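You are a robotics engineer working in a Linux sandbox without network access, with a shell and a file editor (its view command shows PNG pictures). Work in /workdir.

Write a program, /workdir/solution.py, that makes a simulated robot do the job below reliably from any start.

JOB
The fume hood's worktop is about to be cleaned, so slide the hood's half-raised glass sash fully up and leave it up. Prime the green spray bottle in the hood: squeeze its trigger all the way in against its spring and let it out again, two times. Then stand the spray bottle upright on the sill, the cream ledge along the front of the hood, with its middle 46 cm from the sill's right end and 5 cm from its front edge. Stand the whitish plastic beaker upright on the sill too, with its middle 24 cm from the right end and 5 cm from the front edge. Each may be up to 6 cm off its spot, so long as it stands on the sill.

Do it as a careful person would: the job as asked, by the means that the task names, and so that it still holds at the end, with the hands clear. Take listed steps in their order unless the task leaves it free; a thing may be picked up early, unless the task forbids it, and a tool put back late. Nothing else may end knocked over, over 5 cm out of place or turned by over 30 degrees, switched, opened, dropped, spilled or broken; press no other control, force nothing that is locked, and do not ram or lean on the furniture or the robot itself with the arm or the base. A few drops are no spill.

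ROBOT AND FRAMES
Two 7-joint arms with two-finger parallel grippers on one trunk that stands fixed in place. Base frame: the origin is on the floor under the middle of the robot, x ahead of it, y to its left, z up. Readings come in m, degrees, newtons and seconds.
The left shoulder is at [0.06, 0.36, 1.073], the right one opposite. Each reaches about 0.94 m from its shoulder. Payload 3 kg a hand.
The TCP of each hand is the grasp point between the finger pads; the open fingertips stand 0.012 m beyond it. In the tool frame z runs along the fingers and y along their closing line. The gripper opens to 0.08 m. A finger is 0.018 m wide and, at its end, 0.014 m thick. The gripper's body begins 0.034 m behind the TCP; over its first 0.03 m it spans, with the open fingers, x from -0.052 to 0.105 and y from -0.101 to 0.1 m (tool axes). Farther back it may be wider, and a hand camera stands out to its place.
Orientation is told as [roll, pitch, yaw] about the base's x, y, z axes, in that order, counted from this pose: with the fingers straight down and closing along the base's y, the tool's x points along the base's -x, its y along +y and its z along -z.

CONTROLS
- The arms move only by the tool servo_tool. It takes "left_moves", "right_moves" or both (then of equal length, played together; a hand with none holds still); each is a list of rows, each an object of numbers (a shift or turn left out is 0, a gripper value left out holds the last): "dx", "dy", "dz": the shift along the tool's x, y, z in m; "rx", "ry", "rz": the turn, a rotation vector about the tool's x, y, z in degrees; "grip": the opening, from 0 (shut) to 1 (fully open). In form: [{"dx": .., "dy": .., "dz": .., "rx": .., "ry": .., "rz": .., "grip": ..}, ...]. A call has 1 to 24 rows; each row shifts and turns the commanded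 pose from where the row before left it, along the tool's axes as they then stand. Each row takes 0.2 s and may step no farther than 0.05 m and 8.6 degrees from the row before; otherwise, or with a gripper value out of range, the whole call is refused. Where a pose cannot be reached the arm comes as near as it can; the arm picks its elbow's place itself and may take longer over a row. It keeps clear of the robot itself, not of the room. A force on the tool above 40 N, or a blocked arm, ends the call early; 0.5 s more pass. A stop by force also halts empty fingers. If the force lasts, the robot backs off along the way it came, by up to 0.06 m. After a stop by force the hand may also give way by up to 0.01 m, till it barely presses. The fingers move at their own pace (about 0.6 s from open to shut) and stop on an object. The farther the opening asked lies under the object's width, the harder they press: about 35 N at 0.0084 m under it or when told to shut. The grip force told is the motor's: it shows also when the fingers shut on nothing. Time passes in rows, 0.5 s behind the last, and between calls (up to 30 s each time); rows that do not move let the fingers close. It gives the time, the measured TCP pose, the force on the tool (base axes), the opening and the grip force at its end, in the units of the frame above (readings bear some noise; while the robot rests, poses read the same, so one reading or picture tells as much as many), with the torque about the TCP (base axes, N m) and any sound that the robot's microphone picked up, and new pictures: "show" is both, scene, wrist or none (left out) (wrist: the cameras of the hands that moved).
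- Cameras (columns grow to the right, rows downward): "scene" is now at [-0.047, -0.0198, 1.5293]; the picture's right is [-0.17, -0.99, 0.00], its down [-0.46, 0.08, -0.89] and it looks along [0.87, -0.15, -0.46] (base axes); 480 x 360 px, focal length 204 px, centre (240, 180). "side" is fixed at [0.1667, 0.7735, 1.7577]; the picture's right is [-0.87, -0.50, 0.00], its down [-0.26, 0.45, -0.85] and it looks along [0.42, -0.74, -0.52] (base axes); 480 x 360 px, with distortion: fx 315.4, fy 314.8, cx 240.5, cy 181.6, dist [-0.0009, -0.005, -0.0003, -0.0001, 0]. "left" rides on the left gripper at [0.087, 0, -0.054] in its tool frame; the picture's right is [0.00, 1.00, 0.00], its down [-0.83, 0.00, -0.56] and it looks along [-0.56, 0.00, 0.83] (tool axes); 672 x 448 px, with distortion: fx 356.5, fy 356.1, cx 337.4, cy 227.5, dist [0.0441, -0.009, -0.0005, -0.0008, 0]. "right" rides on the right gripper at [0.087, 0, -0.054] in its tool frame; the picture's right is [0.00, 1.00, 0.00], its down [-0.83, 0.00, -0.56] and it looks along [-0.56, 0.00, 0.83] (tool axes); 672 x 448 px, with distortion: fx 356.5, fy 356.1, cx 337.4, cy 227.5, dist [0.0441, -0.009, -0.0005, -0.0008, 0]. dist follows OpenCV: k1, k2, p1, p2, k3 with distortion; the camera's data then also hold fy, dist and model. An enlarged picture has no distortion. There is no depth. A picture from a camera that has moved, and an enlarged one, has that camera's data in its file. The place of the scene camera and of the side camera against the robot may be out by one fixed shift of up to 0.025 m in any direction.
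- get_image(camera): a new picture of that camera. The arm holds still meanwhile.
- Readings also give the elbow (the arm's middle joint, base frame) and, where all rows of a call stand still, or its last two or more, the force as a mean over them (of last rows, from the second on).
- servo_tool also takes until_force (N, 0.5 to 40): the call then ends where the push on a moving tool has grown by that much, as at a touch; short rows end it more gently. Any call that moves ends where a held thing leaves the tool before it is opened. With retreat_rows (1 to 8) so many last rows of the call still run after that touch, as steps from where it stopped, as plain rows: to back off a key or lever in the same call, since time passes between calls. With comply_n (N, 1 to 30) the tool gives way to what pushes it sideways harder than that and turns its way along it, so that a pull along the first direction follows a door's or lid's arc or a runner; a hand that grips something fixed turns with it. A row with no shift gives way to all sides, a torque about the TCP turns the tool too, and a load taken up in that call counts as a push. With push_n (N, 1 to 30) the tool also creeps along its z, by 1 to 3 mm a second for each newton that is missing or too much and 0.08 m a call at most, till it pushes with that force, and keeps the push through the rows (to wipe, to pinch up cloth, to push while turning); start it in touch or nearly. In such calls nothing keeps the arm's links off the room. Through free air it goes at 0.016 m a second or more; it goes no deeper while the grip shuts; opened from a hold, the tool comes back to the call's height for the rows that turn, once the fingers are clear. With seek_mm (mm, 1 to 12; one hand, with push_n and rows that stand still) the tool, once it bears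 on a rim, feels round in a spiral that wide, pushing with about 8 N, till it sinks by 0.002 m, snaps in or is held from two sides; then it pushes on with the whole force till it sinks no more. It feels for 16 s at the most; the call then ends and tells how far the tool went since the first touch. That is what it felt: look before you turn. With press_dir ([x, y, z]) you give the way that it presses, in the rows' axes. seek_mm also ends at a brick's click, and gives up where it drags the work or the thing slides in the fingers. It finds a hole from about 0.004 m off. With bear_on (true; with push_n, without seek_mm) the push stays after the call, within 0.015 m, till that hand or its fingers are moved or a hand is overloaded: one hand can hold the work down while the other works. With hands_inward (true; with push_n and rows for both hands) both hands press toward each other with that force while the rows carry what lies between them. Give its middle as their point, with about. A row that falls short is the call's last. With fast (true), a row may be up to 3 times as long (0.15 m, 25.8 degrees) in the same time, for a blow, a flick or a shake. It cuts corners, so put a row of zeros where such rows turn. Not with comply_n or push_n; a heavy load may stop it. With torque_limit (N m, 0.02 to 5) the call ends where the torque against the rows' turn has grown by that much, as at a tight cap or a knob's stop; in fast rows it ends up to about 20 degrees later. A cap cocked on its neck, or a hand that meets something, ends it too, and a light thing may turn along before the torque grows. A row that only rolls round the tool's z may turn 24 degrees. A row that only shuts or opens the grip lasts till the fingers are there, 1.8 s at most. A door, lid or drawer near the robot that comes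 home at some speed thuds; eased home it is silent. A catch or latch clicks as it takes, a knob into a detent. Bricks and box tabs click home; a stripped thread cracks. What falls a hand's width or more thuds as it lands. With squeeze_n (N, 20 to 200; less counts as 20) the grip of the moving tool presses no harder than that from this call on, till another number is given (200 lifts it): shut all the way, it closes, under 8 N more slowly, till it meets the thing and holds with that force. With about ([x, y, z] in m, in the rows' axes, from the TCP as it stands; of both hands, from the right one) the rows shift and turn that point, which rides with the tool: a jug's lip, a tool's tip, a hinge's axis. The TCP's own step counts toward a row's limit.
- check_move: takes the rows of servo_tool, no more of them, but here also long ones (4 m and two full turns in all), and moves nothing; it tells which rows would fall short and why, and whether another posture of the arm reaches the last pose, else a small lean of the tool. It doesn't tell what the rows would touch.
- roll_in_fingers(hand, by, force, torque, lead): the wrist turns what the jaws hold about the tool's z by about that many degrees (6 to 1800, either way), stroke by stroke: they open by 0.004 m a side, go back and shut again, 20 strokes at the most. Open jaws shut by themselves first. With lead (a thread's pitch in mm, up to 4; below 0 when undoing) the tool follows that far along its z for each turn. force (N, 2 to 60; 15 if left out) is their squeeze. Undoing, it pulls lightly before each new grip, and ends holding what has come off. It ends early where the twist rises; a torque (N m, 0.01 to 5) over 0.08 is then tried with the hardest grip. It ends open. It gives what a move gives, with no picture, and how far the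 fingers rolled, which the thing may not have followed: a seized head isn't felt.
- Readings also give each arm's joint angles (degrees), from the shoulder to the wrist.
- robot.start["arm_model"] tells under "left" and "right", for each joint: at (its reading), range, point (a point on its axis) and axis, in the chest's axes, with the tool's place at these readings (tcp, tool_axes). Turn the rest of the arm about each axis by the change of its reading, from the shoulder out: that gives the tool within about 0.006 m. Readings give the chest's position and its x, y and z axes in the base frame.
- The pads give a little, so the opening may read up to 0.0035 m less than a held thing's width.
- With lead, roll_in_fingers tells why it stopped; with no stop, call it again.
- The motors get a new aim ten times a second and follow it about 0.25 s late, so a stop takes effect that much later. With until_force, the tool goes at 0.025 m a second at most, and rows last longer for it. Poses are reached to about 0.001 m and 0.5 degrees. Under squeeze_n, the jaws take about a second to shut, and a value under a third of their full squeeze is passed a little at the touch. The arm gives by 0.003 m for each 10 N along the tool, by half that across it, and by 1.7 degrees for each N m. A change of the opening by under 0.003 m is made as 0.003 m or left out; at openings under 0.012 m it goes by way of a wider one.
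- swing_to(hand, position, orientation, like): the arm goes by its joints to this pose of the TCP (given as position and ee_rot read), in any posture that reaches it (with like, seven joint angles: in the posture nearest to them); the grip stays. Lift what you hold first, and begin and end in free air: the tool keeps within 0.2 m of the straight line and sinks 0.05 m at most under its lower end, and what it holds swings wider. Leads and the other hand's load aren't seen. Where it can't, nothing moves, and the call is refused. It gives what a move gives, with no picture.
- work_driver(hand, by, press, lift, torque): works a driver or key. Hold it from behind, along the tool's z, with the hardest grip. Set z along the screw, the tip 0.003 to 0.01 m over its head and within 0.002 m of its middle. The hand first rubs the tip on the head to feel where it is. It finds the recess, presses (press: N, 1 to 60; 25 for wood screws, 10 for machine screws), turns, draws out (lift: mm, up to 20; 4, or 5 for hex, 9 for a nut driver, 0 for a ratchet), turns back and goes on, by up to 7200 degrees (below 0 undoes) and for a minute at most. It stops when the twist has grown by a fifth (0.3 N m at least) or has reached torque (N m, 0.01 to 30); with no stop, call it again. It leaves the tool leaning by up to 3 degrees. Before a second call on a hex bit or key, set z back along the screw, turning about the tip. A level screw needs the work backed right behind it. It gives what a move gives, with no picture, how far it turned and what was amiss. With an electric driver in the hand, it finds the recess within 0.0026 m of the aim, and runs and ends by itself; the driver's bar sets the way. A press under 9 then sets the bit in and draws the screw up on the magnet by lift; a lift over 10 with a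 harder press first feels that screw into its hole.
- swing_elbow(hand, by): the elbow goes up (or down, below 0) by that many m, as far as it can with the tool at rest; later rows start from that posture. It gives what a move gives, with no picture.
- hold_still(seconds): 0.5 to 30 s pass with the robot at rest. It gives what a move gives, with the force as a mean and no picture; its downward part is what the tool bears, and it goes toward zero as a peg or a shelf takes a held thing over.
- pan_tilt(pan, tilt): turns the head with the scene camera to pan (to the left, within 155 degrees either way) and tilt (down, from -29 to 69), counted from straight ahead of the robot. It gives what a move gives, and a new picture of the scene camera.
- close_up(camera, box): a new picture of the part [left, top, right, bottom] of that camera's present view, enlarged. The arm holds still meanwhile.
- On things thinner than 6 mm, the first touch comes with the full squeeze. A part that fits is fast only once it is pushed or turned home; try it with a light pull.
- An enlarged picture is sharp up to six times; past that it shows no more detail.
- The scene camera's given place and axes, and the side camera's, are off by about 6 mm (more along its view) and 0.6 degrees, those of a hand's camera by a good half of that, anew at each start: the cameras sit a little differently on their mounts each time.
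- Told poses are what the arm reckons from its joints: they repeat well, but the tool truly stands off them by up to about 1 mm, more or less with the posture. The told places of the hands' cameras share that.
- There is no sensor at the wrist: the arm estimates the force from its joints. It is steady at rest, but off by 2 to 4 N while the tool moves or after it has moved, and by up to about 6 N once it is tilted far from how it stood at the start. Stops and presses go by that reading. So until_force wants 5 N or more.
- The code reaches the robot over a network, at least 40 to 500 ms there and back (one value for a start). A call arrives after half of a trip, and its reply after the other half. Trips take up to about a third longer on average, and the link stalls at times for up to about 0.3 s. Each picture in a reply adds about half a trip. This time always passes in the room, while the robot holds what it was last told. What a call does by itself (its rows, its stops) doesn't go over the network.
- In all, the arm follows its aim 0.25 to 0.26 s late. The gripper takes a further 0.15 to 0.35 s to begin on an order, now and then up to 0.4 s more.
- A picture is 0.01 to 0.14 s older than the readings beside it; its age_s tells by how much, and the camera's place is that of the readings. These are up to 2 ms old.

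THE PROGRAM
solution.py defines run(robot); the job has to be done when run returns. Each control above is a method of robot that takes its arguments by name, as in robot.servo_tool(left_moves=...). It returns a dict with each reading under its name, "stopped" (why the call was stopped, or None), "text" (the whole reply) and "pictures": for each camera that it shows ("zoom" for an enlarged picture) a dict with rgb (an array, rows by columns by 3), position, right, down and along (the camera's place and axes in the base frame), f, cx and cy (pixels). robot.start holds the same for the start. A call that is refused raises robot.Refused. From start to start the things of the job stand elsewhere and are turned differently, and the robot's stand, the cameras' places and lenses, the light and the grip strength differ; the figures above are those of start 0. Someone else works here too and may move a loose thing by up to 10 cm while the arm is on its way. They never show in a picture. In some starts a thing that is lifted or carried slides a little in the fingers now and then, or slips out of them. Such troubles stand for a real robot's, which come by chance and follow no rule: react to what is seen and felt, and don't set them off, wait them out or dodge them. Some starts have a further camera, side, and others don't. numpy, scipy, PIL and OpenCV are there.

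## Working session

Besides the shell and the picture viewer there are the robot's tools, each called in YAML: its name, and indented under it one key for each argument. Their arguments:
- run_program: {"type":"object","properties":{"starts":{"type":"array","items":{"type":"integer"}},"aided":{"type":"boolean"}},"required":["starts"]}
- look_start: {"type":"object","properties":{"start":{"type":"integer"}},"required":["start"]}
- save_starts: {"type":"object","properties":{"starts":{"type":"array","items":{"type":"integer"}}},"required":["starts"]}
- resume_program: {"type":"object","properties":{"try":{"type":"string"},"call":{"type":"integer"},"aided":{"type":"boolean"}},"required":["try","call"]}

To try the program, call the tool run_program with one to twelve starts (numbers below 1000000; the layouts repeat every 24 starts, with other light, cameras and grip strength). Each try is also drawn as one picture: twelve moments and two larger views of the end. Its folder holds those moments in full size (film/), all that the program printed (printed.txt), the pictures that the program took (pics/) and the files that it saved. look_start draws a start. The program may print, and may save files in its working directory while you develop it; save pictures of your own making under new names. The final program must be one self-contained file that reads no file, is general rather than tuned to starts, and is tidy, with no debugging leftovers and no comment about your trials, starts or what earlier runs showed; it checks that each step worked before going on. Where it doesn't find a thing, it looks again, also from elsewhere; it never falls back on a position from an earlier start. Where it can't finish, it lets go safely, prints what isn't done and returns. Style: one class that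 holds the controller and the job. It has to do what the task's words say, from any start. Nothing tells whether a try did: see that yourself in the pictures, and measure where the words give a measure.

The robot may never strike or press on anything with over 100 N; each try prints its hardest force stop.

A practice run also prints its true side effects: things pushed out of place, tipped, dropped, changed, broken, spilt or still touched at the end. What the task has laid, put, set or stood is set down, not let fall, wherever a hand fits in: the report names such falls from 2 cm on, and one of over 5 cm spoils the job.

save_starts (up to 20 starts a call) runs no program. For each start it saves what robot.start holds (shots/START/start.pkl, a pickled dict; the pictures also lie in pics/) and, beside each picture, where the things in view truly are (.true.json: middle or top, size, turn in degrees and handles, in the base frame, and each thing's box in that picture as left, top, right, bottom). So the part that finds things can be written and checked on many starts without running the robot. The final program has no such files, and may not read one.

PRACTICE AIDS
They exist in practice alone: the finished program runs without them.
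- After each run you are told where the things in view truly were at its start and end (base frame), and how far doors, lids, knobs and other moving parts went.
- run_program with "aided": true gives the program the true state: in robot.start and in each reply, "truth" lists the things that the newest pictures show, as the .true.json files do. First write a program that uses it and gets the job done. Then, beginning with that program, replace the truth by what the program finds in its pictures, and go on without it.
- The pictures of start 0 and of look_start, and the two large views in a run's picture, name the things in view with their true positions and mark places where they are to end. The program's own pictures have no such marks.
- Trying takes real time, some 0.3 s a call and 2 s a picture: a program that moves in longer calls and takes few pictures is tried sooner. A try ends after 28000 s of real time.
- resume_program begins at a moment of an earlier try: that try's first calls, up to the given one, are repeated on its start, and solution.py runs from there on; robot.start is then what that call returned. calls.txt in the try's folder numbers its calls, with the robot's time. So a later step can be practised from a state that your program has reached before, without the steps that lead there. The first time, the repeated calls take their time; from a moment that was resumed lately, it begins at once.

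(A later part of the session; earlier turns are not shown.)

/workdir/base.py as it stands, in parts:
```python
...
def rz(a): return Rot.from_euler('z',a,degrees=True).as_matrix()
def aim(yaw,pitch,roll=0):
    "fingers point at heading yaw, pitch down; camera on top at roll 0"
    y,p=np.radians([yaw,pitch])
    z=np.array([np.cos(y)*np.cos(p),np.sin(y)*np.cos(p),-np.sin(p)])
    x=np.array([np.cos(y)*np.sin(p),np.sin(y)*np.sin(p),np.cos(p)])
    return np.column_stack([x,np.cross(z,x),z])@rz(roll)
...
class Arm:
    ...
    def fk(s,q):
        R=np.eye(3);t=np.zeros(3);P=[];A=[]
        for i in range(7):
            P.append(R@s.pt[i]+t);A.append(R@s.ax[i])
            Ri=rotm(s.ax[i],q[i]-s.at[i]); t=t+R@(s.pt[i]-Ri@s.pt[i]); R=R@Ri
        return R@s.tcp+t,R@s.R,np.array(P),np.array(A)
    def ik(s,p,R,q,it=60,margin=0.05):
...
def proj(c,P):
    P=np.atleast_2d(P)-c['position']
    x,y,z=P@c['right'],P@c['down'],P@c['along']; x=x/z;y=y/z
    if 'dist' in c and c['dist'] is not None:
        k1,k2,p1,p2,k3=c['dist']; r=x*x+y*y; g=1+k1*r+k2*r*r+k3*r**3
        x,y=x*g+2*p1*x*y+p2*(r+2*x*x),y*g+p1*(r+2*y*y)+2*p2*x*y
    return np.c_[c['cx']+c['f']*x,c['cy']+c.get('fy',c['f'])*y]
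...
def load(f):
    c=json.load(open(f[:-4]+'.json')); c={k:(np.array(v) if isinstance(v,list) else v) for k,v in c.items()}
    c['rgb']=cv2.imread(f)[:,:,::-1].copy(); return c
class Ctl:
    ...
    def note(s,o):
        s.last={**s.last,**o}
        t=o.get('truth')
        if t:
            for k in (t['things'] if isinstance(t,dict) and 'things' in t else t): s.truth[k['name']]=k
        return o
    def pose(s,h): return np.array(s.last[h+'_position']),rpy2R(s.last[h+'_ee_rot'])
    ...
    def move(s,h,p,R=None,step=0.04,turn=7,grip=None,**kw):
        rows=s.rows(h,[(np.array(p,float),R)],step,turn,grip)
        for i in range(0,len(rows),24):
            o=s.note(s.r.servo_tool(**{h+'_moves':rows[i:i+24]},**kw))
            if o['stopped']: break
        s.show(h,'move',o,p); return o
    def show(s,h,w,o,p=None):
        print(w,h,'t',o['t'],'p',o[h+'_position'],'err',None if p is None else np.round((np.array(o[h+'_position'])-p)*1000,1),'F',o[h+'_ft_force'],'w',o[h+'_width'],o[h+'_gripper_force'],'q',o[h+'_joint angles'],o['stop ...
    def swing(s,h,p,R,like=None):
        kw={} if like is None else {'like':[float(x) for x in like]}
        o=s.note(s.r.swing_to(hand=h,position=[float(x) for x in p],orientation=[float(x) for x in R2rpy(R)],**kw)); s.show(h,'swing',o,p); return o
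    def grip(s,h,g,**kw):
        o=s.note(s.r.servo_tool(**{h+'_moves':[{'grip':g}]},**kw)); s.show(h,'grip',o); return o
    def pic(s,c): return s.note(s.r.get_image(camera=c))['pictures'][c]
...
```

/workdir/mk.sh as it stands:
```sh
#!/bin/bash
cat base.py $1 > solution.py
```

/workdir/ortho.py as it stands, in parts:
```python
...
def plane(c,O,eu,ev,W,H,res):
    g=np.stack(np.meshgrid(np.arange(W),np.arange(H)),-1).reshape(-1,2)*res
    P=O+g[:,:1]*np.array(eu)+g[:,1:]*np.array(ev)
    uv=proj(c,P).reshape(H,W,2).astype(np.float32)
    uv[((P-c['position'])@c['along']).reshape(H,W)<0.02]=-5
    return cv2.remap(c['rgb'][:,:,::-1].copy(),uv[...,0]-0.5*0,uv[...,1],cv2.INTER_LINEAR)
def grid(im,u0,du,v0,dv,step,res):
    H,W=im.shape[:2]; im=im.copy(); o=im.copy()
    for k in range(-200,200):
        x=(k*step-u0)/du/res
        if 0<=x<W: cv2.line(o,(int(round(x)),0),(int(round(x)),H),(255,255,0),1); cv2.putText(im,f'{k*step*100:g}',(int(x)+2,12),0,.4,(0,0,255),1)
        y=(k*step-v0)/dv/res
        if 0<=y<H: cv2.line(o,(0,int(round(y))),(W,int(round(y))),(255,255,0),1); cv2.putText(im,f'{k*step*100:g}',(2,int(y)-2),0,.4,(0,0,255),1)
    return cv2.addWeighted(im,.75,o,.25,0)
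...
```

View /workdir/tmp/a.png

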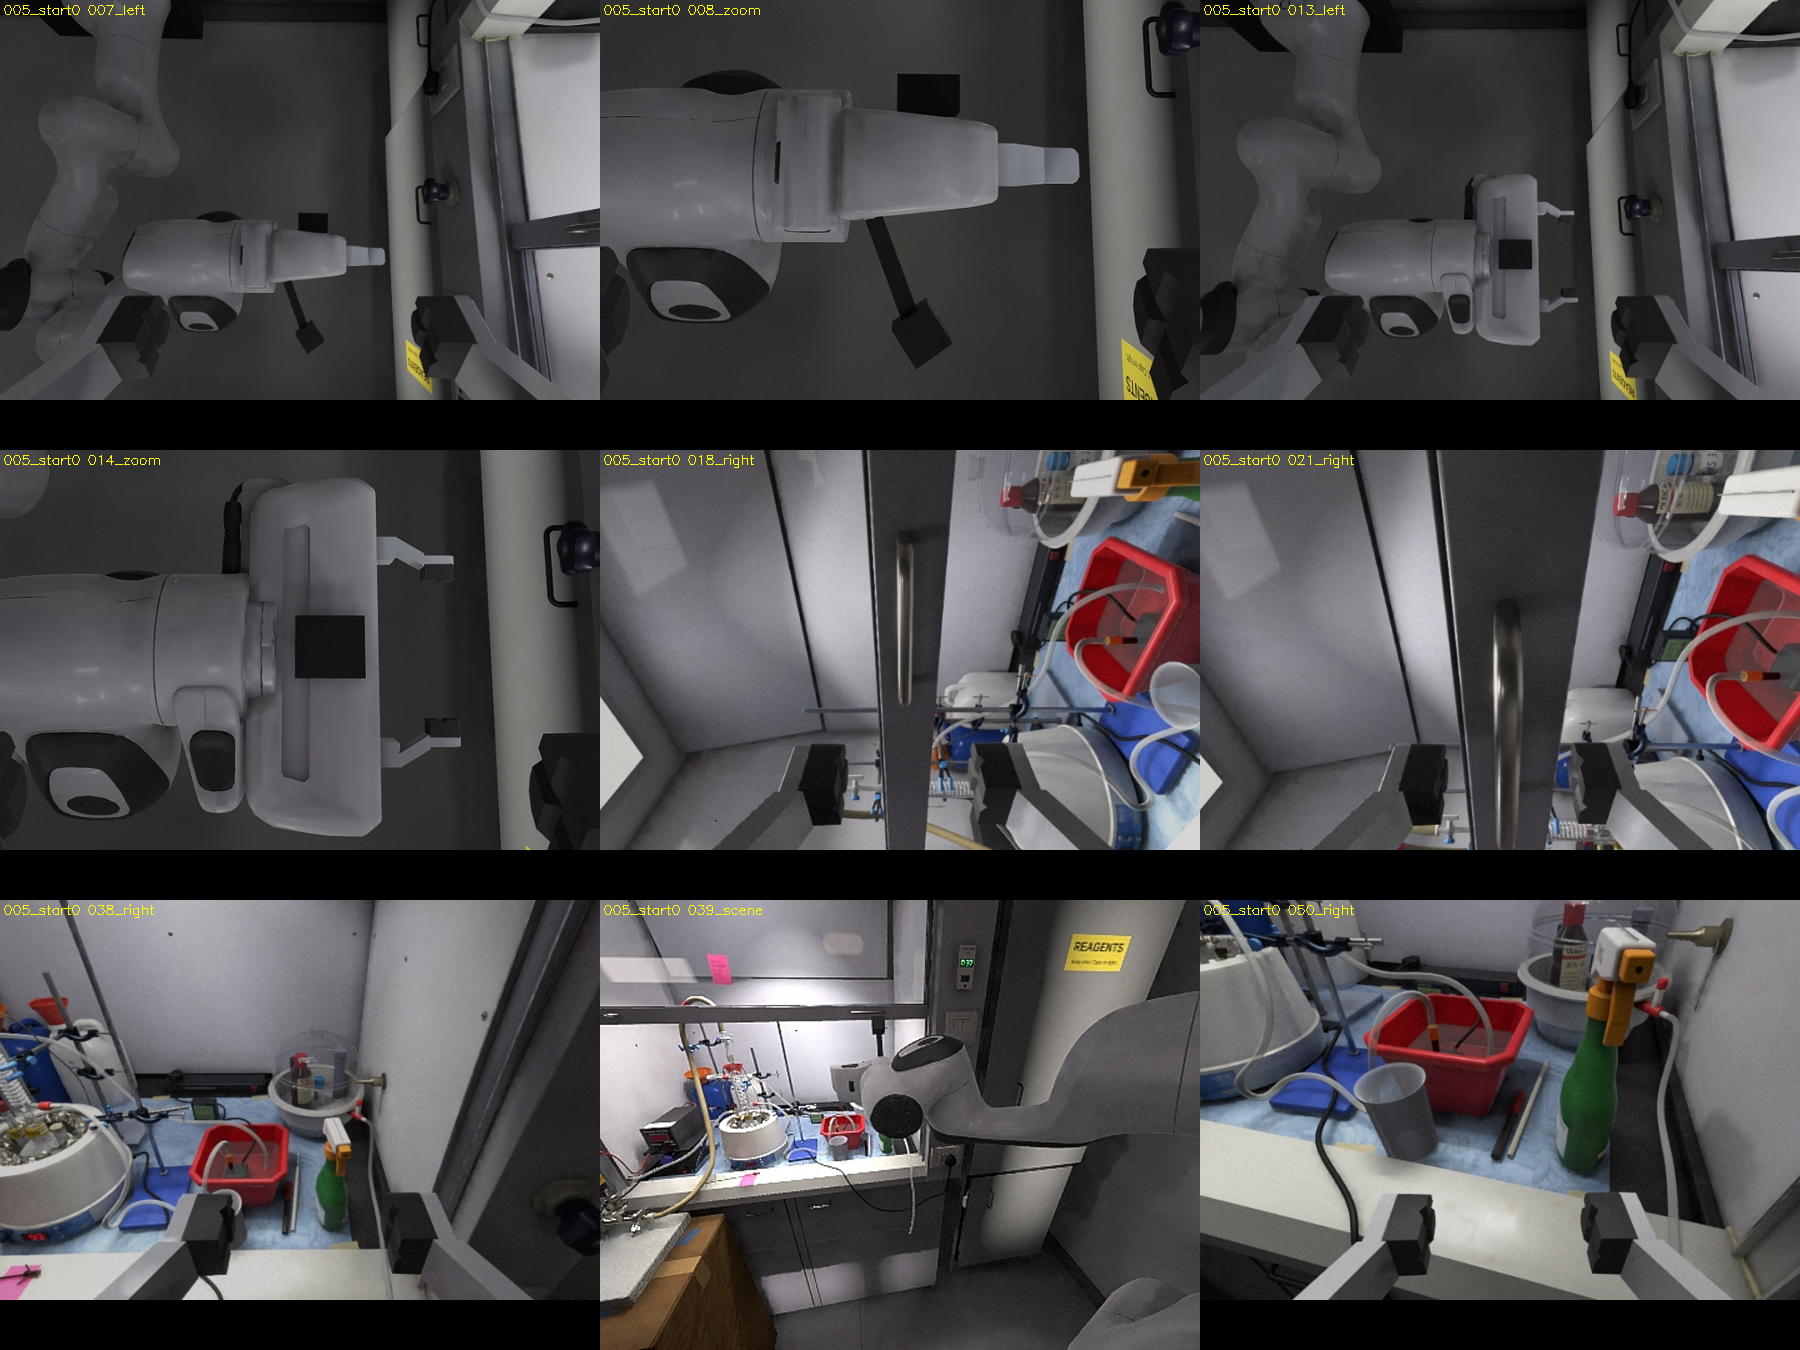

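View /workdir/runs/005_start0/film.png

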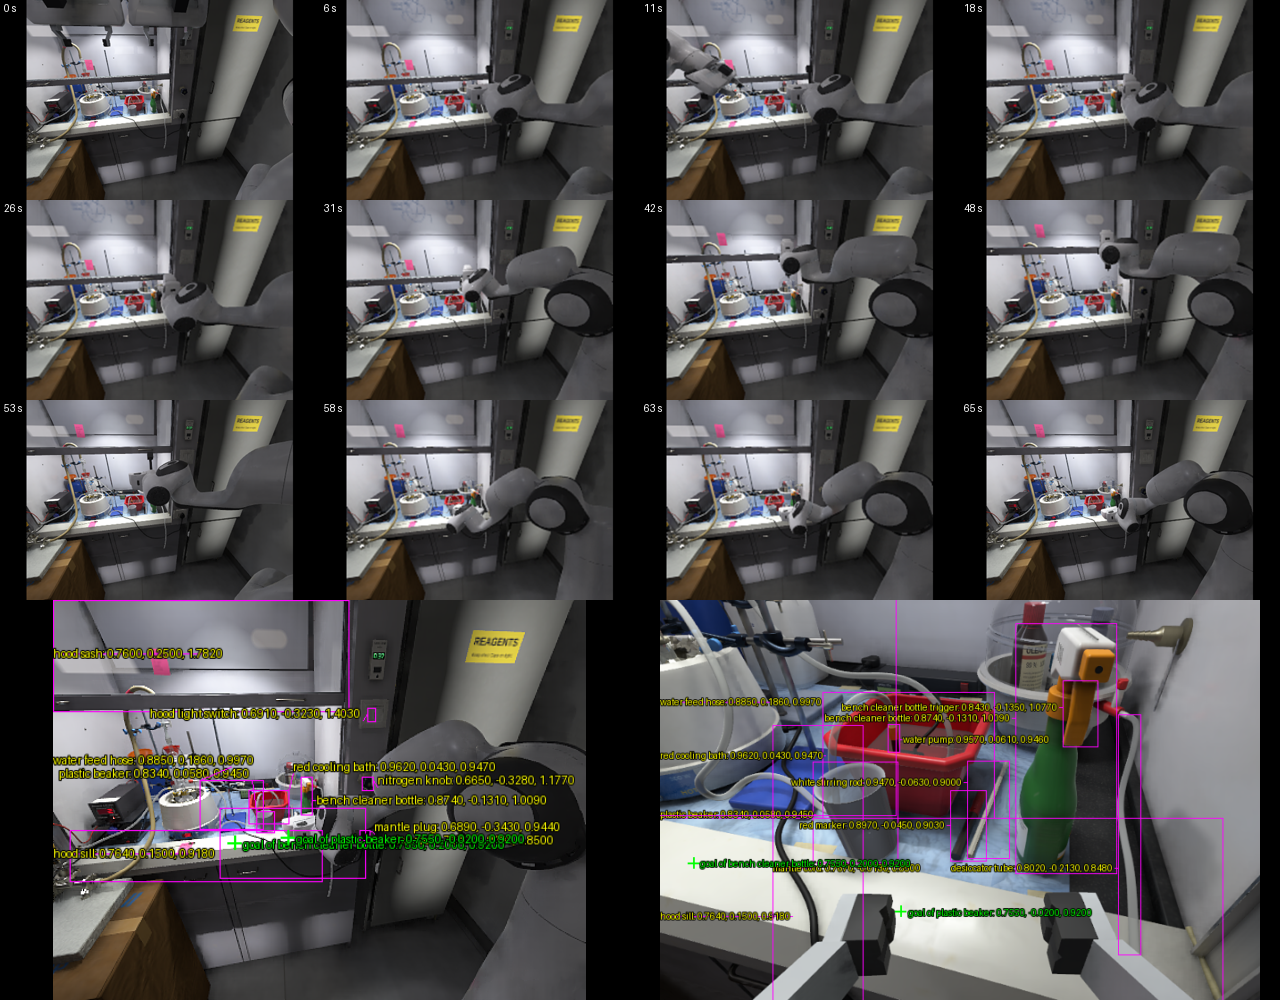

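```bash
cd /workdir; cat > t2.py <<'E'
from base import *
from ortho import *
np.set_printoptions(suppress=True,linewidth=200,precision=1)
d=pickle.load(open('shots/0/start.pkl','rb'))
a=Arm(d['arm_model']['right'],np.array(d['chest position']))
def follow(q,p1,R1,n=20):
    p0,Ra,_,_=a.fk(q); rv=Rot.from_matrix(Ra.T@R1).as_rotvec()
    for t in np.linspace(0,1,n+1)[1:]:
        q,e=a.ik(p0+(np.array(p1)-p0)*t,Ra@Rot.from_rotvec(rv*t).as_matrix(),q)
    return q
q=np.radians([21.5, -23.8, 11.6, 126.8, -105.9, 33.6, -65.6])
for h in (0,-15,-30,-45,-60,-30,0,15):
    q=follow(q,[0.66,-0.1,1.08],aim(h,5)); print(h,np.degrees(q))
q=np.radians([28.1, -35.6, 2.2, 146.2, -120.8, 35.4, 37.9])
for p in ([0.639,-0.076,1.267],[0.716,-0.076,1.267],[0.716,-0.076,1.447],[0.594,-0.076,1.447]):
    q=follow(q,p,aim(0,0,90)); print(np.degrees(q))
D='runs/005_start0/pics/'
c=load(D+'014_zoom.png'); res=0.0004
im1=grid(plane(c,np.array([0.5-0.3,-0.15,1.267+0.12]),[1,0,0],[0,0,-1],850,600,res),-0.3,1,0.12,-1,0.01*2,res)
c=load(D+'008_zoom.png')
im2=grid(plane(c,np.array([0.5-0.3,-0.15,1.3+0.12]),[1,0,0],[0,0,-1],850,600,res),-0.3,1,0.12,-1,0.01*2,res)
cv2.imwrite('tmp/a.png',np.clip(np.hstack([im1,im2])*1.6,0,255).astype(np.uint8))
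E
python3 t2.py
```

```text
0 [  19.2    6.8    9.5  126.5 -138.6   46.4  -29.9]
-15 [  22.4    9.8   11.3  124.2 -118.7   58.8  -40.6]
-30 [  25.6   15.1   13.1  118.  -103.6   73.   -46.9]
-45 [ 28.7  22.3  14.  108.  -92.3  87.6 -50.5]
-60 [ 31.6  31.1  13.6  94.6 -83.8 101.8 -53. ]
-30 [  25.6   15.1   13.2  118.  -103.6   73.   -46.9]
0 [  19.2    6.8    9.5  126.5 -138.6   46.4  -29.9]
15 [  14.9    5.9   10.   126.2 -161.1   38.2  -13. ]
[  28.7   -6.8    1.4  119.6 -123.7   37.1   40. ]
[  26.6    5.1   -0.8  105.3 -125.7   32.4   40.5]
[ 25.1   3.9  -1.6  87.8 -93.9  23.6   4.3]
[ 28.2 -15.8   2.3 109.4 -95.5  30.6   7.1]
```

View /workdir/tmp/a.png

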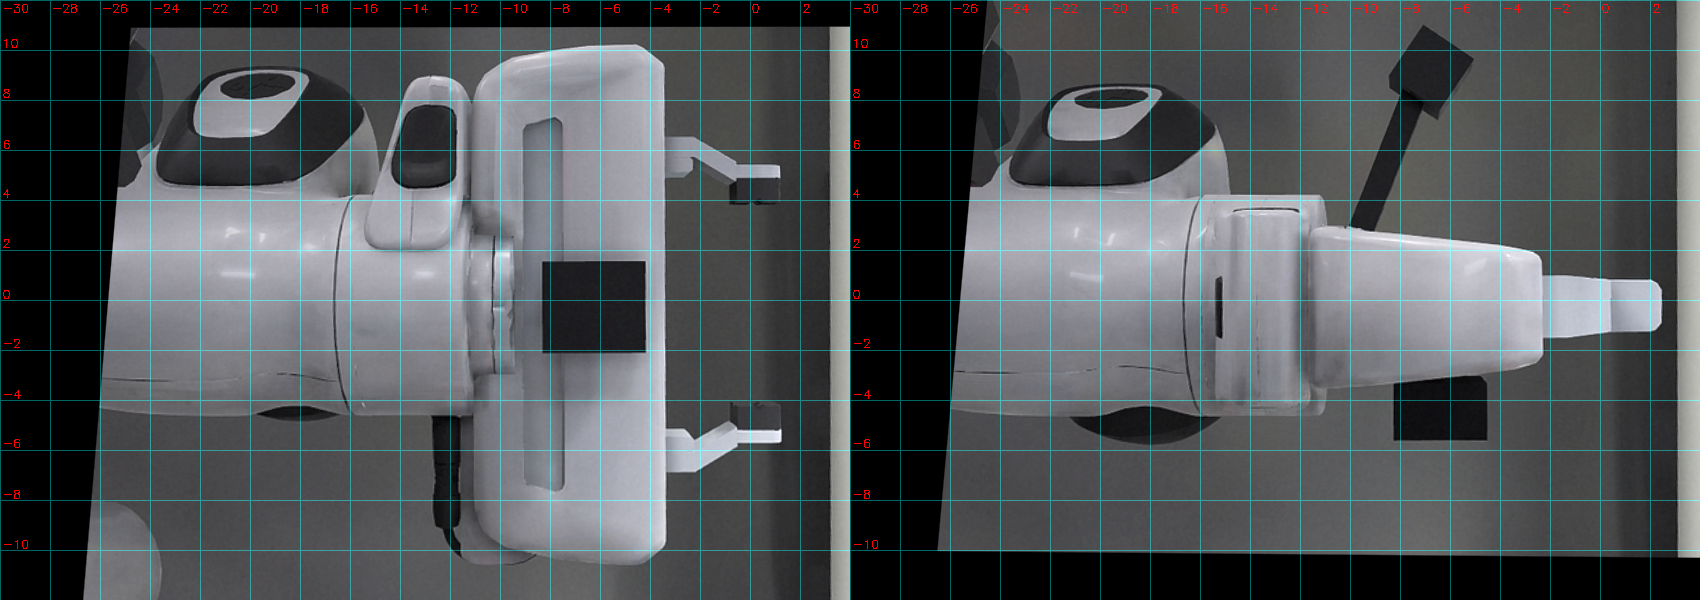

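```bash
cd /workdir; cat > t3.py <<'E'
from base import *
d=pickle.load(open('shots/0/start.pkl','rb'))
def balls(a,q):
    p,R,P,A=a.fk(q); W=P[4]; f=A[4]*np.sign(A[4]@(W-P[3])); s=A[5]; J=p-0.207*R[:,2]
    out=[(P[3]+0.05*A[3],.065),(P[3]-0.05*A[3],.065),(W-.3*f,.06),(W-.22*f,.06),(W-.14*f+.075*s,.04),(W-.07*f+.085*s,.04),(W+.06*s,.055),(W,.055),
       ((W+J)/2-.035*s,.055),(J,.05),(J-.03*R[:,2],.05),(J+.06*R[:,2],.046)]
    return out
ims=[]
for f,h,q in [('runs/005_start0/pics/039_scene.png','right',[21.5,-23.8,11.6,126.8,-105.9,33.6,-65.6]),('runs/005_start0/pics/013_left.png','right',[28.1, -35.6, 2.2, 146.2, -120.8, 35.4, 37.9]),('shots/0/pics/000_side.png','left',d['left_joint angles']),('runs/003_start10/pics/020_zoom.png','right',[24.9, -15.1, 17.4, 136.9, -118.5, 48.7, -44.7])]:
    a=Arm(d['arm_model'][h],np.array(d['chest position']))
    c=load(f); k=900/c['rgb'].shape[1]; im=cv2.resize(np.clip(c['rgb'][:,:,::-1]*1.3,0,255).astype(np.uint8),None,fx=k,fy=k)
    for P,r in balls(a,np.radians(q)):
        z=(P-c['position'])@c['along']
        if z>0.1:
            u=proj(c,P)[0]*k; cv2.circle(im,tuple(u.astype(int)),int(r*c['f']*k/z),(0,255,0),1)
    ims.append(im[:600])
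cv2.imwrite('tmp/a.png',cv2.resize(np.vstack([np.hstack(ims[:2]),np.hstack(ims[2:])]),None,fx=.75,fy=.75))
E
python3 t3.py
```

```text
(no output)
```

View /workdir/tmp/a.png

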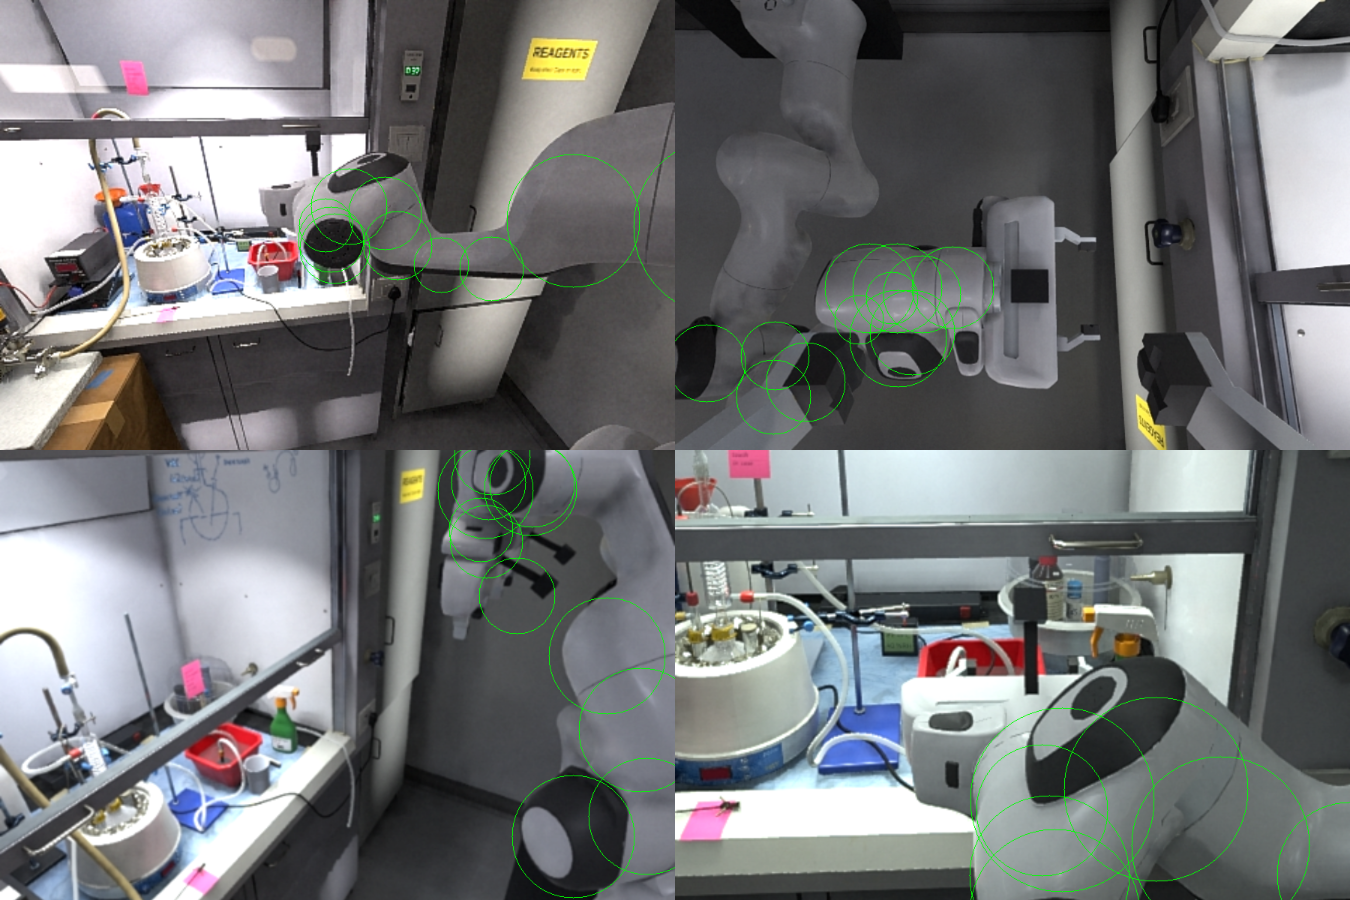

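```bash
cd /workdir; cat > kin.py <<'E'
import numpy as np, pickle, json, glob
from scipy.spatial.transform import Rotation as Rot
from base import aim, rz
def truth(s):
    th={}
    for f in glob.glob(f'shots/{s}/pics/*.true.json'):
        for t in json.load(open(f))['things']: th[t['name']]=t
    return th
def hood_of(th):
    si=th['hood sill']; yaw=si['yaw']+90
    O=np.array(si['top'])-rz(yaw)@[0.059,0.41,0]; O[2]=0
    return O,yaw
def bottle_of(th):
    O,yaw=hood_of(th); b=th['bench cleaner bottle']
    c=np.array(b['centre'])+rz(b['yaw'])@[0.0085,0,0]
    return rz(-yaw)@(c-O), (b['yaw']+180-yaw)%360
class BArm:
    def __init__(s,d,h,O,yaw):
        m=d['arm_model'][h]; T=rz(-yaw); ch=np.array(d['chest position'])-O; s.side=1 if h=='right' else -1
        s.at=np.radians(m['at']); s.rng=np.radians(m['range']); s.pt=(np.array(m['point'])+ch)@T.T
        s.ax=np.array(m['axis'])@T.T; s.ax/=np.linalg.norm(s.ax,axis=1)[:,None]
        s.tcp=T@(np.array(m['tcp'])+ch); s.R=T@Rot.from_matrix(np.array(m['tool_axes']).T).as_matrix()
    def fk(s,q):
        N=len(q); R=np.tile(np.eye(3),(N,1,1)); t=np.zeros((N,3)); P=[];A=[]
        for i in range(7):
            P.append(R@s.pt[i]+t);A.append(R@s.ax[i])
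            R=R@Rot.from_rotvec(np.outer(q[:,i]-s.at[i],s.ax[i])).as_matrix(); t=P[-1]-R@s.pt[i]
        return R@s.tcp+t,R@s.R,np.stack(P,1),np.stack(A,1)
    def ik(s,p,R,q,it=4):
        for k in range(it+1):
            p1,R1,P,A=s.fk(q)
            e=np.c_[p-p1,0.3*Rot.from_matrix(R@R1.transpose(0,2,1)).as_rotvec()]
            if k==it: break
            J=np.concatenate([np.cross(A,p1[:,None]-P),0.3*A],2)
            dq=(J@np.linalg.solve(J.transpose(0,2,1)@J+1e-4*np.eye(6),e[...,None]))[...,0]
            dq*=np.minimum(1,0.3/(1e-9+np.abs(dq).max(1)))[:,None]
            q=np.clip(q+dq,s.rng[:,0]+0.07,s.rng[:,1]-0.07)
        return q,np.linalg.norm(e,axis=1)
    def balls(s,q):
        p,R,P,A=s.fk(q); W=P[:,4]; f=A[:,4]*np.sign(np.sum(A[:,4]*(W-P[:,3]),1))[:,None]; k=A[:,5]*s.side; J=p-0.207*R[:,:,2]
        C=[P[:,3]+.05*A[:,3],P[:,3]-.05*A[:,3],W-.3*f,W-.22*f,W-.14*f+.07*k,W-.07*f+.08*k,W+.06*k,W,.7*W+.3*J-.04*k]
        r=[.065,.065,.06,.06,.045,.045,.055,.055,.055]
        C=np.concatenate([np.stack(C,1),p[:,None]+HAND[:,:3]@R.transpose(0,2,1)],1)
        return C,np.r_[r,HAND[:,3]]
HAND=np.array([(0,0,-.23,.05),(0,0,-.19,.05),(0,0,-.14,.046),(0,.08,-.13,.025),(0,-.08,-.13,.025),(.087,0,-.06,.024),(-.036,0,-.055,.02),(-.036,0,-.072,.02)]
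  +[(x,y,-.045,.01) for x in(-.011,.011) for y in np.linspace(-.092,.092,9)]+[(0,y,-.085,.029) for y in np.linspace(-.072,.072,5)])
BOX=np.array([(-.016,1,-1,.004,0,3),(-.06,1,-1,-.13,0,3),(-.065,0,-.097,-.04,1.148,1.206),(-.045,0,-.11,-.05,.9,.99),(0,.09,0,1.02,0,.926),(0,1,0,1,0,.9),
  (.163,.35,.208,.39,0,1.0),(.15,.3,.3,.38,0,1.04),(.36,1,0,.25,0,1.2),(.095,.163,.285,.352,0,.996),(.11,1,.52,1,0,1.06),(.01,.08,0,1,1.42,3)])
def clear(C,r,BOX=BOX):
    lo=BOX[:,::2];hi=BOX[:,1::2]
    d=np.maximum(lo-C[:,:,None],C[:,:,None]-hi)
    D=np.linalg.norm(np.maximum(d,0),axis=3)+np.minimum(d.max(3),0)-r[:,None]
    return D.reshape(len(C),-1).min(1),D.reshape(len(C),-1).argmin(1)
E
cat > t4.py <<'E'
from kin import *
np.set_printoptions(suppress=True,linewidth=220,precision=3)
for s in range(24):
    th=truth(s); O,yaw=hood_of(th); b,n=bottle_of(th); d=pickle.load(open(f'shots/{s}/start.pkl','rb'))
    print(s,'shoulder',BArm(d,'right',O,yaw).pt[0][:2],'bottle',b[:2],n,th['bench cleaner bottle']['tilt'])
rng=np.random.default_rng(0)
H=np.arange(-80,50,10)
print(H)
for s in (17,13,0,1,3,15,5,22):
    th=truth(s); O,yaw=hood_of(th); d=pickle.load(open(f'shots/{s}/start.pkl','rb')); a=BArm(d,'right',O,yaw)
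    for name,P,pitch in (('neck',[.138,.143,1.042],5),('head',[.138,.143,1.108],55)):
        row=[];row2=[]
        for h in H:
            N=60; q0=np.radians(np.c_[rng.uniform(-30,60,N)-(45 if s==22 else 0),rng.uniform(10,50,N),rng.uniform(-50,50,N),rng.uniform(50,110,N),rng.uniform(-160,60,N),rng.uniform(0,80,N),rng.uniform(-200,30,N)])
            q0[0]=np.radians([15-(45 if s==22 else 0),20,10,100,-120 if pitch<30 else -40,45,-40 if pitch<30 else -140])
            q,e=a.ik(np.array(P),aim(h,pitch),q0,40); c,_=clear(*a.balls(q)); c[e>1e-3]=-.099
            row.append(int(c.max()*1000));row2.append(int(c[0]*1000))
        print(s,name,'best',np.array(row),' nat',np.array(row2))
E
python3 t4.py
```

```text
0 shoulder [-0.645 -0.1  ] bottle [0.177 0.13 ] 189.0 0
1 shoulder [-0.645  0.   ] bottle [0.173 0.126] 154.0 0
2 shoulder [-0.645  0.   ] bottle [0.159 0.127] 343.0 0
3 shoulder [-0.595 -0.1  ] bottle [0.145 0.125] 162.0 0
4 shoulder [-0.595  0.   ] bottle [0.156 0.131] 186.0 0
5 shoulder [-0.495 -0.2  ] bottle [0.15  0.086] 356.0 5
6 shoulder [-0.645 -0.1  ] bottle [0.147 0.126] 342.0 0
7 shoulder [-0.645 -0.05 ] bottle [0.176 0.119] 326.0 0
8 shoulder [-0.645 -0.05 ] bottle [0.141 0.119] 162.0 0
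9 shoulder [-0.595  0.   ] bottle [0.178 0.112] 15.0 0
10 shoulder [-0.595 -0.05 ] bottle [0.177 0.112] 88.0 0
11 shoulder [-0.595 -0.1  ] bottle [0.145 0.111] 97.0 0
12 shoulder [-0.595 -0.05 ] bottle [0.158 0.117] 143.0 0
13 shoulder [-0.695 -0.05 ] bottle [0.137 0.108] 24.0 0
14 shoulder [-0.595 -0.1  ] bottle [0.168 0.101] 172.0 0
15 shoulder [-0.545 -0.05 ] bottle [0.164 0.124] 318.0 0
16 shoulder [-0.645 -0.05 ] bottle [0.174 0.108] 91.0 0
17 shoulder [-0.695 -0.1  ] bottle [0.174 0.118] 198.0 0
18 shoulder [-0.545 -0.05 ] bottle [0.175 0.125] 352.0 0
19 shoulder [-0.495 -0.2  ] bottle [0.151 0.129] 168.0 0
20 shoulder [-0.645  0.   ] bottle [0.17  0.114] 43.0 0
21 shoulder [-0.545 -0.15 ] bottle [0.14  0.085] 175.0 4
22 shoulder [-0.408  0.098] bottle [0.171 0.104] 353.0 0
23 shoulder [-0.595 -0.1  ] bottle [0.169 0.108] 346.0 0
[-80 -70 -60 -50 -40 -30 -20 -10   0  10  20  30  40]
17 neck best [-99 -99 -99 -99  24  29  40  46  34 -99 -99 -20 -32]  nat [-99 -99 -99 -99  24  29  40  41   7 -99 -99 -99 -99]
17 head best [-99 -99 -99 -99 -99 -99  48  41  33  17   4 -14 -38]  nat [-99 -99 -99 -99 -99 -99  48  38  19   1 -13 -27 -39]
13 neck best [-99 -99 -99  12  25  29  40  46  33 -99 -99 -20 -32]  nat [-99 -99 -99  12  24  29  40  42   9 -99 -99 -99 -99]
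13 head best [-99 -99 -99 -99 -99  57  48  41  33  19  11 -13 -38]  nat [-99 -99 -99 -99 -99  57  48  39  21   4 -10 -23 -99]
0 neck best [-99 -99  -8  12  25  29  40  46  34 -99 -99 -20 -51]  nat [-99 -99  -8  12  24  29  40  42   8 -99 -99 -99 -99]
0 head best [-99 -99 -99  73  69  57  48  41  32  21   7 -13 -38]  nat [-99 -99 -99  73  69  57  48  35  16   0 -15 -28 -40]
1 neck best [-99  -9  -8  12  24  29  40  46  34 -99 -24 -20 -32]  nat [-99  -9  -8  12  24  29  40  44  15 -99 -99 -99 -99]
1 head best [-99 -99  73  73  69  57  48  41  33  22  13 -13 -38]  nat [-99 -99  68  72  69  57  48  39  22   7  -6 -18 -38]
3 neck best [-99  -8  -8  12  25  29  40  46  33 -99 -99 -38 -40]  nat [-99  -9  -8  12  24  29  40  43  10 -99 -99 -99 -99]
3 head best [-99  68  71  73  69  57  48  41  27  16   6 -14 -38]  nat [-99  63  63  67  69  57  48  33  14  -2 -16 -28 -39]
15 neck best [ -4  -9  -8  12  25  29  40  46  33 -99 -99 -39 -44]  nat [ -4  -9  -8  12  24  29  40  45  13 -99 -99 -99 -99]
15 head best [ 67  65  71  73  69  57  48  40  29  11  12 -13 -38]  nat [ 54  57  60  65  69  57  48  33  15   0 -10 -19 -38]
5 neck best [-99  -9  -8  12  25  30  40  46  33  -5 -99 -99 -66]  nat [-99  -9  -8  12  24  29  40  42   7 -24 -99 -99 -99]
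5 head best [ 57  62  71  73  69  57  48  37  12  12 -18 -25 -38]  nat [ 52  54  56  59  63  57  48  30  10  -9 -25 -38 -48]
22 neck best [ -4  -9  -8  12  24  29  40  46 -99 -99  -5 -22 -45]  nat [ -4  -9  -8  12  24  29  40  46 -99 -99 -99 -99 -99]
22 head best [ 78  74  73  73  69  57  48  41  34  22  13 -13   4]  nat [ 53  57  61  66  69  57  48  41  32  22 -99 -13 -99]
```

```bash
cd /workdir; cat >> base.py <<'E'
class HC(Ctl):
    def __init__(s,robot):
        super().__init__(robot); si=s.truth['hood sill']; s.yaw=si['yaw']+90; s.T=rz(s.yaw)
        s.O=np.array(si['top'])-s.T@[0.059,0.41,0]; s.O[2]=0
    def W(s,p): return s.O+s.T@np.array(p,float)
    def hp(s,h='right'): return s.T.T@(s.pose(h)[0]-s.O)
    def go(s,p,R,h='right',**k): return s.move(h,s.W(p),s.T@R,**k)
    def bottle(s):
        s.pic('side'); b=s.truth['bench cleaner bottle']; c=np.array(b['centre'])+rz(b['yaw'])@[0.0085,0,0]
        r=s.T.T@(c-s.O),(b['yaw']+180-s.yaw)%360
        print('  bottle',r[0].round(4),r[1],'tilt',b['tilt'],b['foot_top_z'],'trigger',s.truth.get('bench cleaner bottle trigger',{}).get('now')); return r
    def beaker(s):
        s.pic('side'); b=s.truth['plastic beaker']; r=s.T.T@(np.array(b['centre'])-s.O); print('  beaker',r.round(4),b['tilt'],b['foot_top_z']); return r
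    def sash(s):
        s.move('left',[0.28,0.42,1.5])
        s.swing('right',s.W([-0.14,0.185,1.267]),s.T@aim(0,0,90),like=[20+s.yaw,0,10,120,-130,35,40])
        s.go([-0.02,0.185,1.267],aim(0,0,90),grip=0.5)
        s.go([0.011,0.185,1.267],aim(0,0,90),until_force=8)
        s.grip('right',0)
        s.go([0.011,0.185,1.42],aim(0,0,90),step=0.02)
        for i in range(8):
            o=s.go([0.011,0.185,1.42+0.04*(i+1)],aim(0,0,90),step=0.01,until_force=12)
            if o['stopped']: print(o['text']); break
        s.grip('right',0.5)
        s.go(s.hp()-[0.12,0,0],aim(0,0,90))
        s.go([-0.1,0.2,1.15],aim(-15,0))
E
cat > e3.py <<'E'
def run(robot):
    c=HC(robot); c.sash()
    b,n=c.bottle()
    R=aim(-40,0); z=R[:,2]; P=np.r_[b[:2],0.896+0.138]-0.005*z
    c.go(P-0.12*z,R,grip=0.75); c.pic('right')
    c.go(P-0.03*z,R); c.go(P,R,until_force=8); c.pic('right'); c.bottle()
    c.grip('right',0); c.pic('right'); c.bottle()
    c.go(P+[0,0,0.008],R); c.note(robot.hold_still(seconds=1)); c.show('right','hold',c.last); c.bottle()
    R=aim(0,0); z=R[:,2]; P=np.array([0.138,0.143,0.896+0.138])-0.005*z
    c.go(P+[0,0,0.008],R,turn=3); c.bottle()
    c.go(P,R,step=0.004); c.bottle(); c.grip('right',0.7); c.bottle()
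    c.go(P-0.1*z,R); b,n=c.bottle()
    h=n-270+8; R=aim(h,5); z=R[:,2]; N=rz(n)[:,0]; P=np.r_[b[:2],0.896+0.163]+N*0.015
    c.go(P-0.1*z,R,grip=1); c.pic('right')
    c.go(P-0.03*z,R); c.go(P,R,until_force=8); c.pic('right'); c.bottle()
    for g in (0.8,0.72,0.66,0.6,0.5,0):
        c.grip('right',g); c.bottle()
    c.pic('right')
    c.grip('right',1); c.bottle()
    c.grip('right',0); c.bottle()
    c.grip('right',1); c.bottle()
    c.go(P-0.1*z,R); c.bottle()
E
./mk.sh e3.py
```

```text
(no output)
```

run_program:
  starts: [0]
  aided: true

```text
start 0: the program ran to its end; ended at 61 s after 59 calls; force stops 0; side effects: spray is still touched; picture: runs/006_start0/film.png
truly, at the start (base frame, m): hood sash middle [0.76, 0.25, 1.601], slid to 0.24 (shut 0.0, open 0.4); bench cleaner bottle middle [0.874, -0.131, 1.009], turned 9.0 degrees; bench cleaner bottle trigger middle [0.843, -0.135, 1.077], turned to -0.0 degrees (shut 0.0, open 20.0); hood sill top [0.764, 0.15, 0.918], turned -90.0 degrees; plastic beaker middle [0.834, 0.058, 0.945], turned -90.0 degrees; hood light switch middle [0.691, -0.323, 1.403], turned to 8.0 degrees (shut -8.0, open 8.0)
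truly, at the end (base frame, m): hood sash middle [0.76, 0.25, 1.801], slid to 0.44 (shut 0.0, open 0.4); bench cleaner bottle middle [0.795, -0.085, 1.01], turned 74.0 degrees; bench cleaner bottle trigger middle [0.764, -0.115, 1.07], turned to -0.0 degrees (shut 0.0, open 20.0); hood sill top [0.764, 0.15, 0.918], turned -90.0 degrees; plastic beaker middle [0.834, 0.058, 0.945], turned -90.0 degrees; red marker middle [0.897, -0.037, 0.903], turned -96.0 degrees; mantle cord middle [0.767, -0.018, 0.85]; desiccator tube middle [0.802, -0.213, 0.848]; mantle socket switch middle [0.691, -0.31, 0.959], turned to 1.1 degrees (shut -8.0, open 8.0); red cooling bath middle [0.962, 0.043, 0.947], turned -90.0 degrees; water pump middle [0.957, 0.061, 0.946], turned -90.0 degrees; nitrogen knob middle [0.665, -0.328, 1.177], turned to 0.0 degrees (shut 0.0, open 180.0); mantle plug middle [0.689, -0.343, 0.944], turned -90.0 degrees; water feed hose middle [0.885, 0.186, 0.997]; side clamp screw middle [0.98, 0.158, 1.072], turned to 0.0 degrees (shut 0.0, open 180.0); desiccator stopcock middle [1.087, -0.207, 1.021], turned to 0.0 degrees (shut 0.0, open 90.0)
truly, parts that move: hood sash slides from 0 (shut) to 400 (open) mm: 240 at the start, 240 to 440 on the way, 440 at the end; bench cleaner bottle trigger turns from 0 (shut) to 20 (open) degrees: -0 at the start, -0 to 20 on the way, -0 at the end; hood light switch turns from -8 (shut) to 8 (open) degrees: 8 at the start, 8 to 8 on the way, 8 at the end; nitrogen knob turns from 0 (shut) to 180 (open) degrees: 0 at the start, 0 to 0 on the way, 0 at the end; hood fan switch turns from -8 (shut) to 8 (open) degrees: 8 at the start, 8 to 8 on the way, 8 at the end; mantle socket switch turns from -8 (shut) to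 8 (open) degrees: -5.2 at the start, -13 to 11.2 on the way, 1.1 at the end; side clamp screw turns from 0 (shut) to 180 (open) degrees: 0 at the start, 0 to 0 on the way, 0 at the end; desiccator stopcock turns from 0 (shut) to 90 (open) degrees: 0 at the start, 0 to 0 on the way, 0 at the end
5, 1.0592] err [ 0.9 -0.7  0.2] F [1.4, 1.7, 1.1] w 0.08 0.0 q [21.3, 40.2, 6.1, 82.3, -105.8, 63.9, -56.4] None
  bottle [0.1457 0.1343 1.01  ] 228.0 tilt 6 [0.896, 1.125] trigger -0.0
grip right t 48.3 p [0.8406, -0.1376, 1.0589] err None F [1.2, 1.3, 1.2] w 0.064 0.0 q [21.3, 40.1, 6.0, 82.5, -105.8, 64.0, -56.3] None
  bottle [0.1457 0.1343 1.01  ] 228.0 tilt 6 [0.896, 1.125] trigger -0.0
grip right t 49.6 p [0.8409, -0.1379, 1.0585] err None F [1.9, 0.6, 0.4] w 0.0571 8.2 q [21.2, 40.1, 6.1, 82.5, -105.8, 63.9, -56.1] stopped in row 1 (right hand): the held thing left the tool; the commanded pose is now the measured one
  bottle [0.1437 0.1313 1.011 ] 228.0 tilt 6 [0.895, 1.126] trigger 9.8
grip right t 51.3 p [0.841, -0.1375, 1.058] err None F [1.5, 1.6, 0.5] w 0.0506 25.7 q [21.2, 40.2, 6.1, 82.4, -105.7, 63.9, -55.9] stopped in row 1 (right hand): the held thing left the tool; the commanded pose is now the measured one
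  bottle [0.1418 0.1282 1.011 ] 227.0 tilt 6 [0.895, 1.126] trigger 20.0
grip right t 52.2 p [0.841, -0.1376, 1.0579] err None F [1.6, 1.3, 0.9] w 0.0506 20.7 q [21.2, 40.2, 6.1, 82.5, -105.8, 63.8, -55.7] None
  bottle [0.1418 0.1282 1.011 ] 227.0 tilt 6 [0.895, 1.126] trigger 20.0
grip right t 53.7 p [0.841, -0.1374, 1.0578] err None F [1.9, 1.6, 0.9] w 0.0504 33.9 q [21.2, 40.2, 6.1, 82.5, -105.8, 63.8, -55.4] None
  bottle [0.1418 0.1282 1.011 ] 227.0 tilt 6 [0.895, 1.126] trigger 20.0
grip right t 54.7 p [0.841, -0.1374, 1.0578] err None F [1.8, 1.6, 0.8] w 0.0504 34.0 q [21.2, 40.2, 6.1, 82.5, -105.8, 63.8, -55.4] None
  bottle [0.1418 0.1282 1.011 ] 227.0 tilt 6 [0.895, 1.126] trigger 20.0
grip right t 56.2 p [0.8411, -0.1377, 1.0578] err None F [1.7, 0.3, 0.3] w 0.08 0.1 q [21.3, 40.2, 6.0, 82.5, -105.9, 64.0, -55.7] None
  bottle [0.1415 0.1275 1.01  ] 230.0 tilt 5 [0.896, 1.124] trigger -0.0
grip right t 58.2 p [0.8408, -0.1376, 1.0578] err None F [1.5, 0.7, -0.1] w 0.0491 35.2 q [21.3, 40.1, 6.0, 82.6, -105.9, 63.9, -55.4] None
  bottle [0.1426 0.1244 1.011 ] 229.0 tilt 6 [0.894, 1.128] trigger 20.0
grip right t 59.6 p [0.8408, -0.1379, 1.0579] err None F [1.5, -0.3, 0.3] w 0.08 0.0 q [21.1, 40.0, 6.1, 82.6, -105.5, 63.6, -55.9] None
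  bottle [0.1345 0.1272 1.01  ] 238.0 tilt 2 [0.896, 1.125] trigger -0.0
move right t 60.9 p [0.7584, -0.0814, 1.067] err [ 0.3 -0.3 -0.7] F [4.1, 1.7, -0.7] w 0.08 0.1 q [27.7, 31.8, 8.1, 95.0, -102.8, 72.5, -53.3] None
  bottle [0.0923 0.1832 1.01  ] 254.0 tilt 19 [0.89, 1.129] trigger -0.0
```

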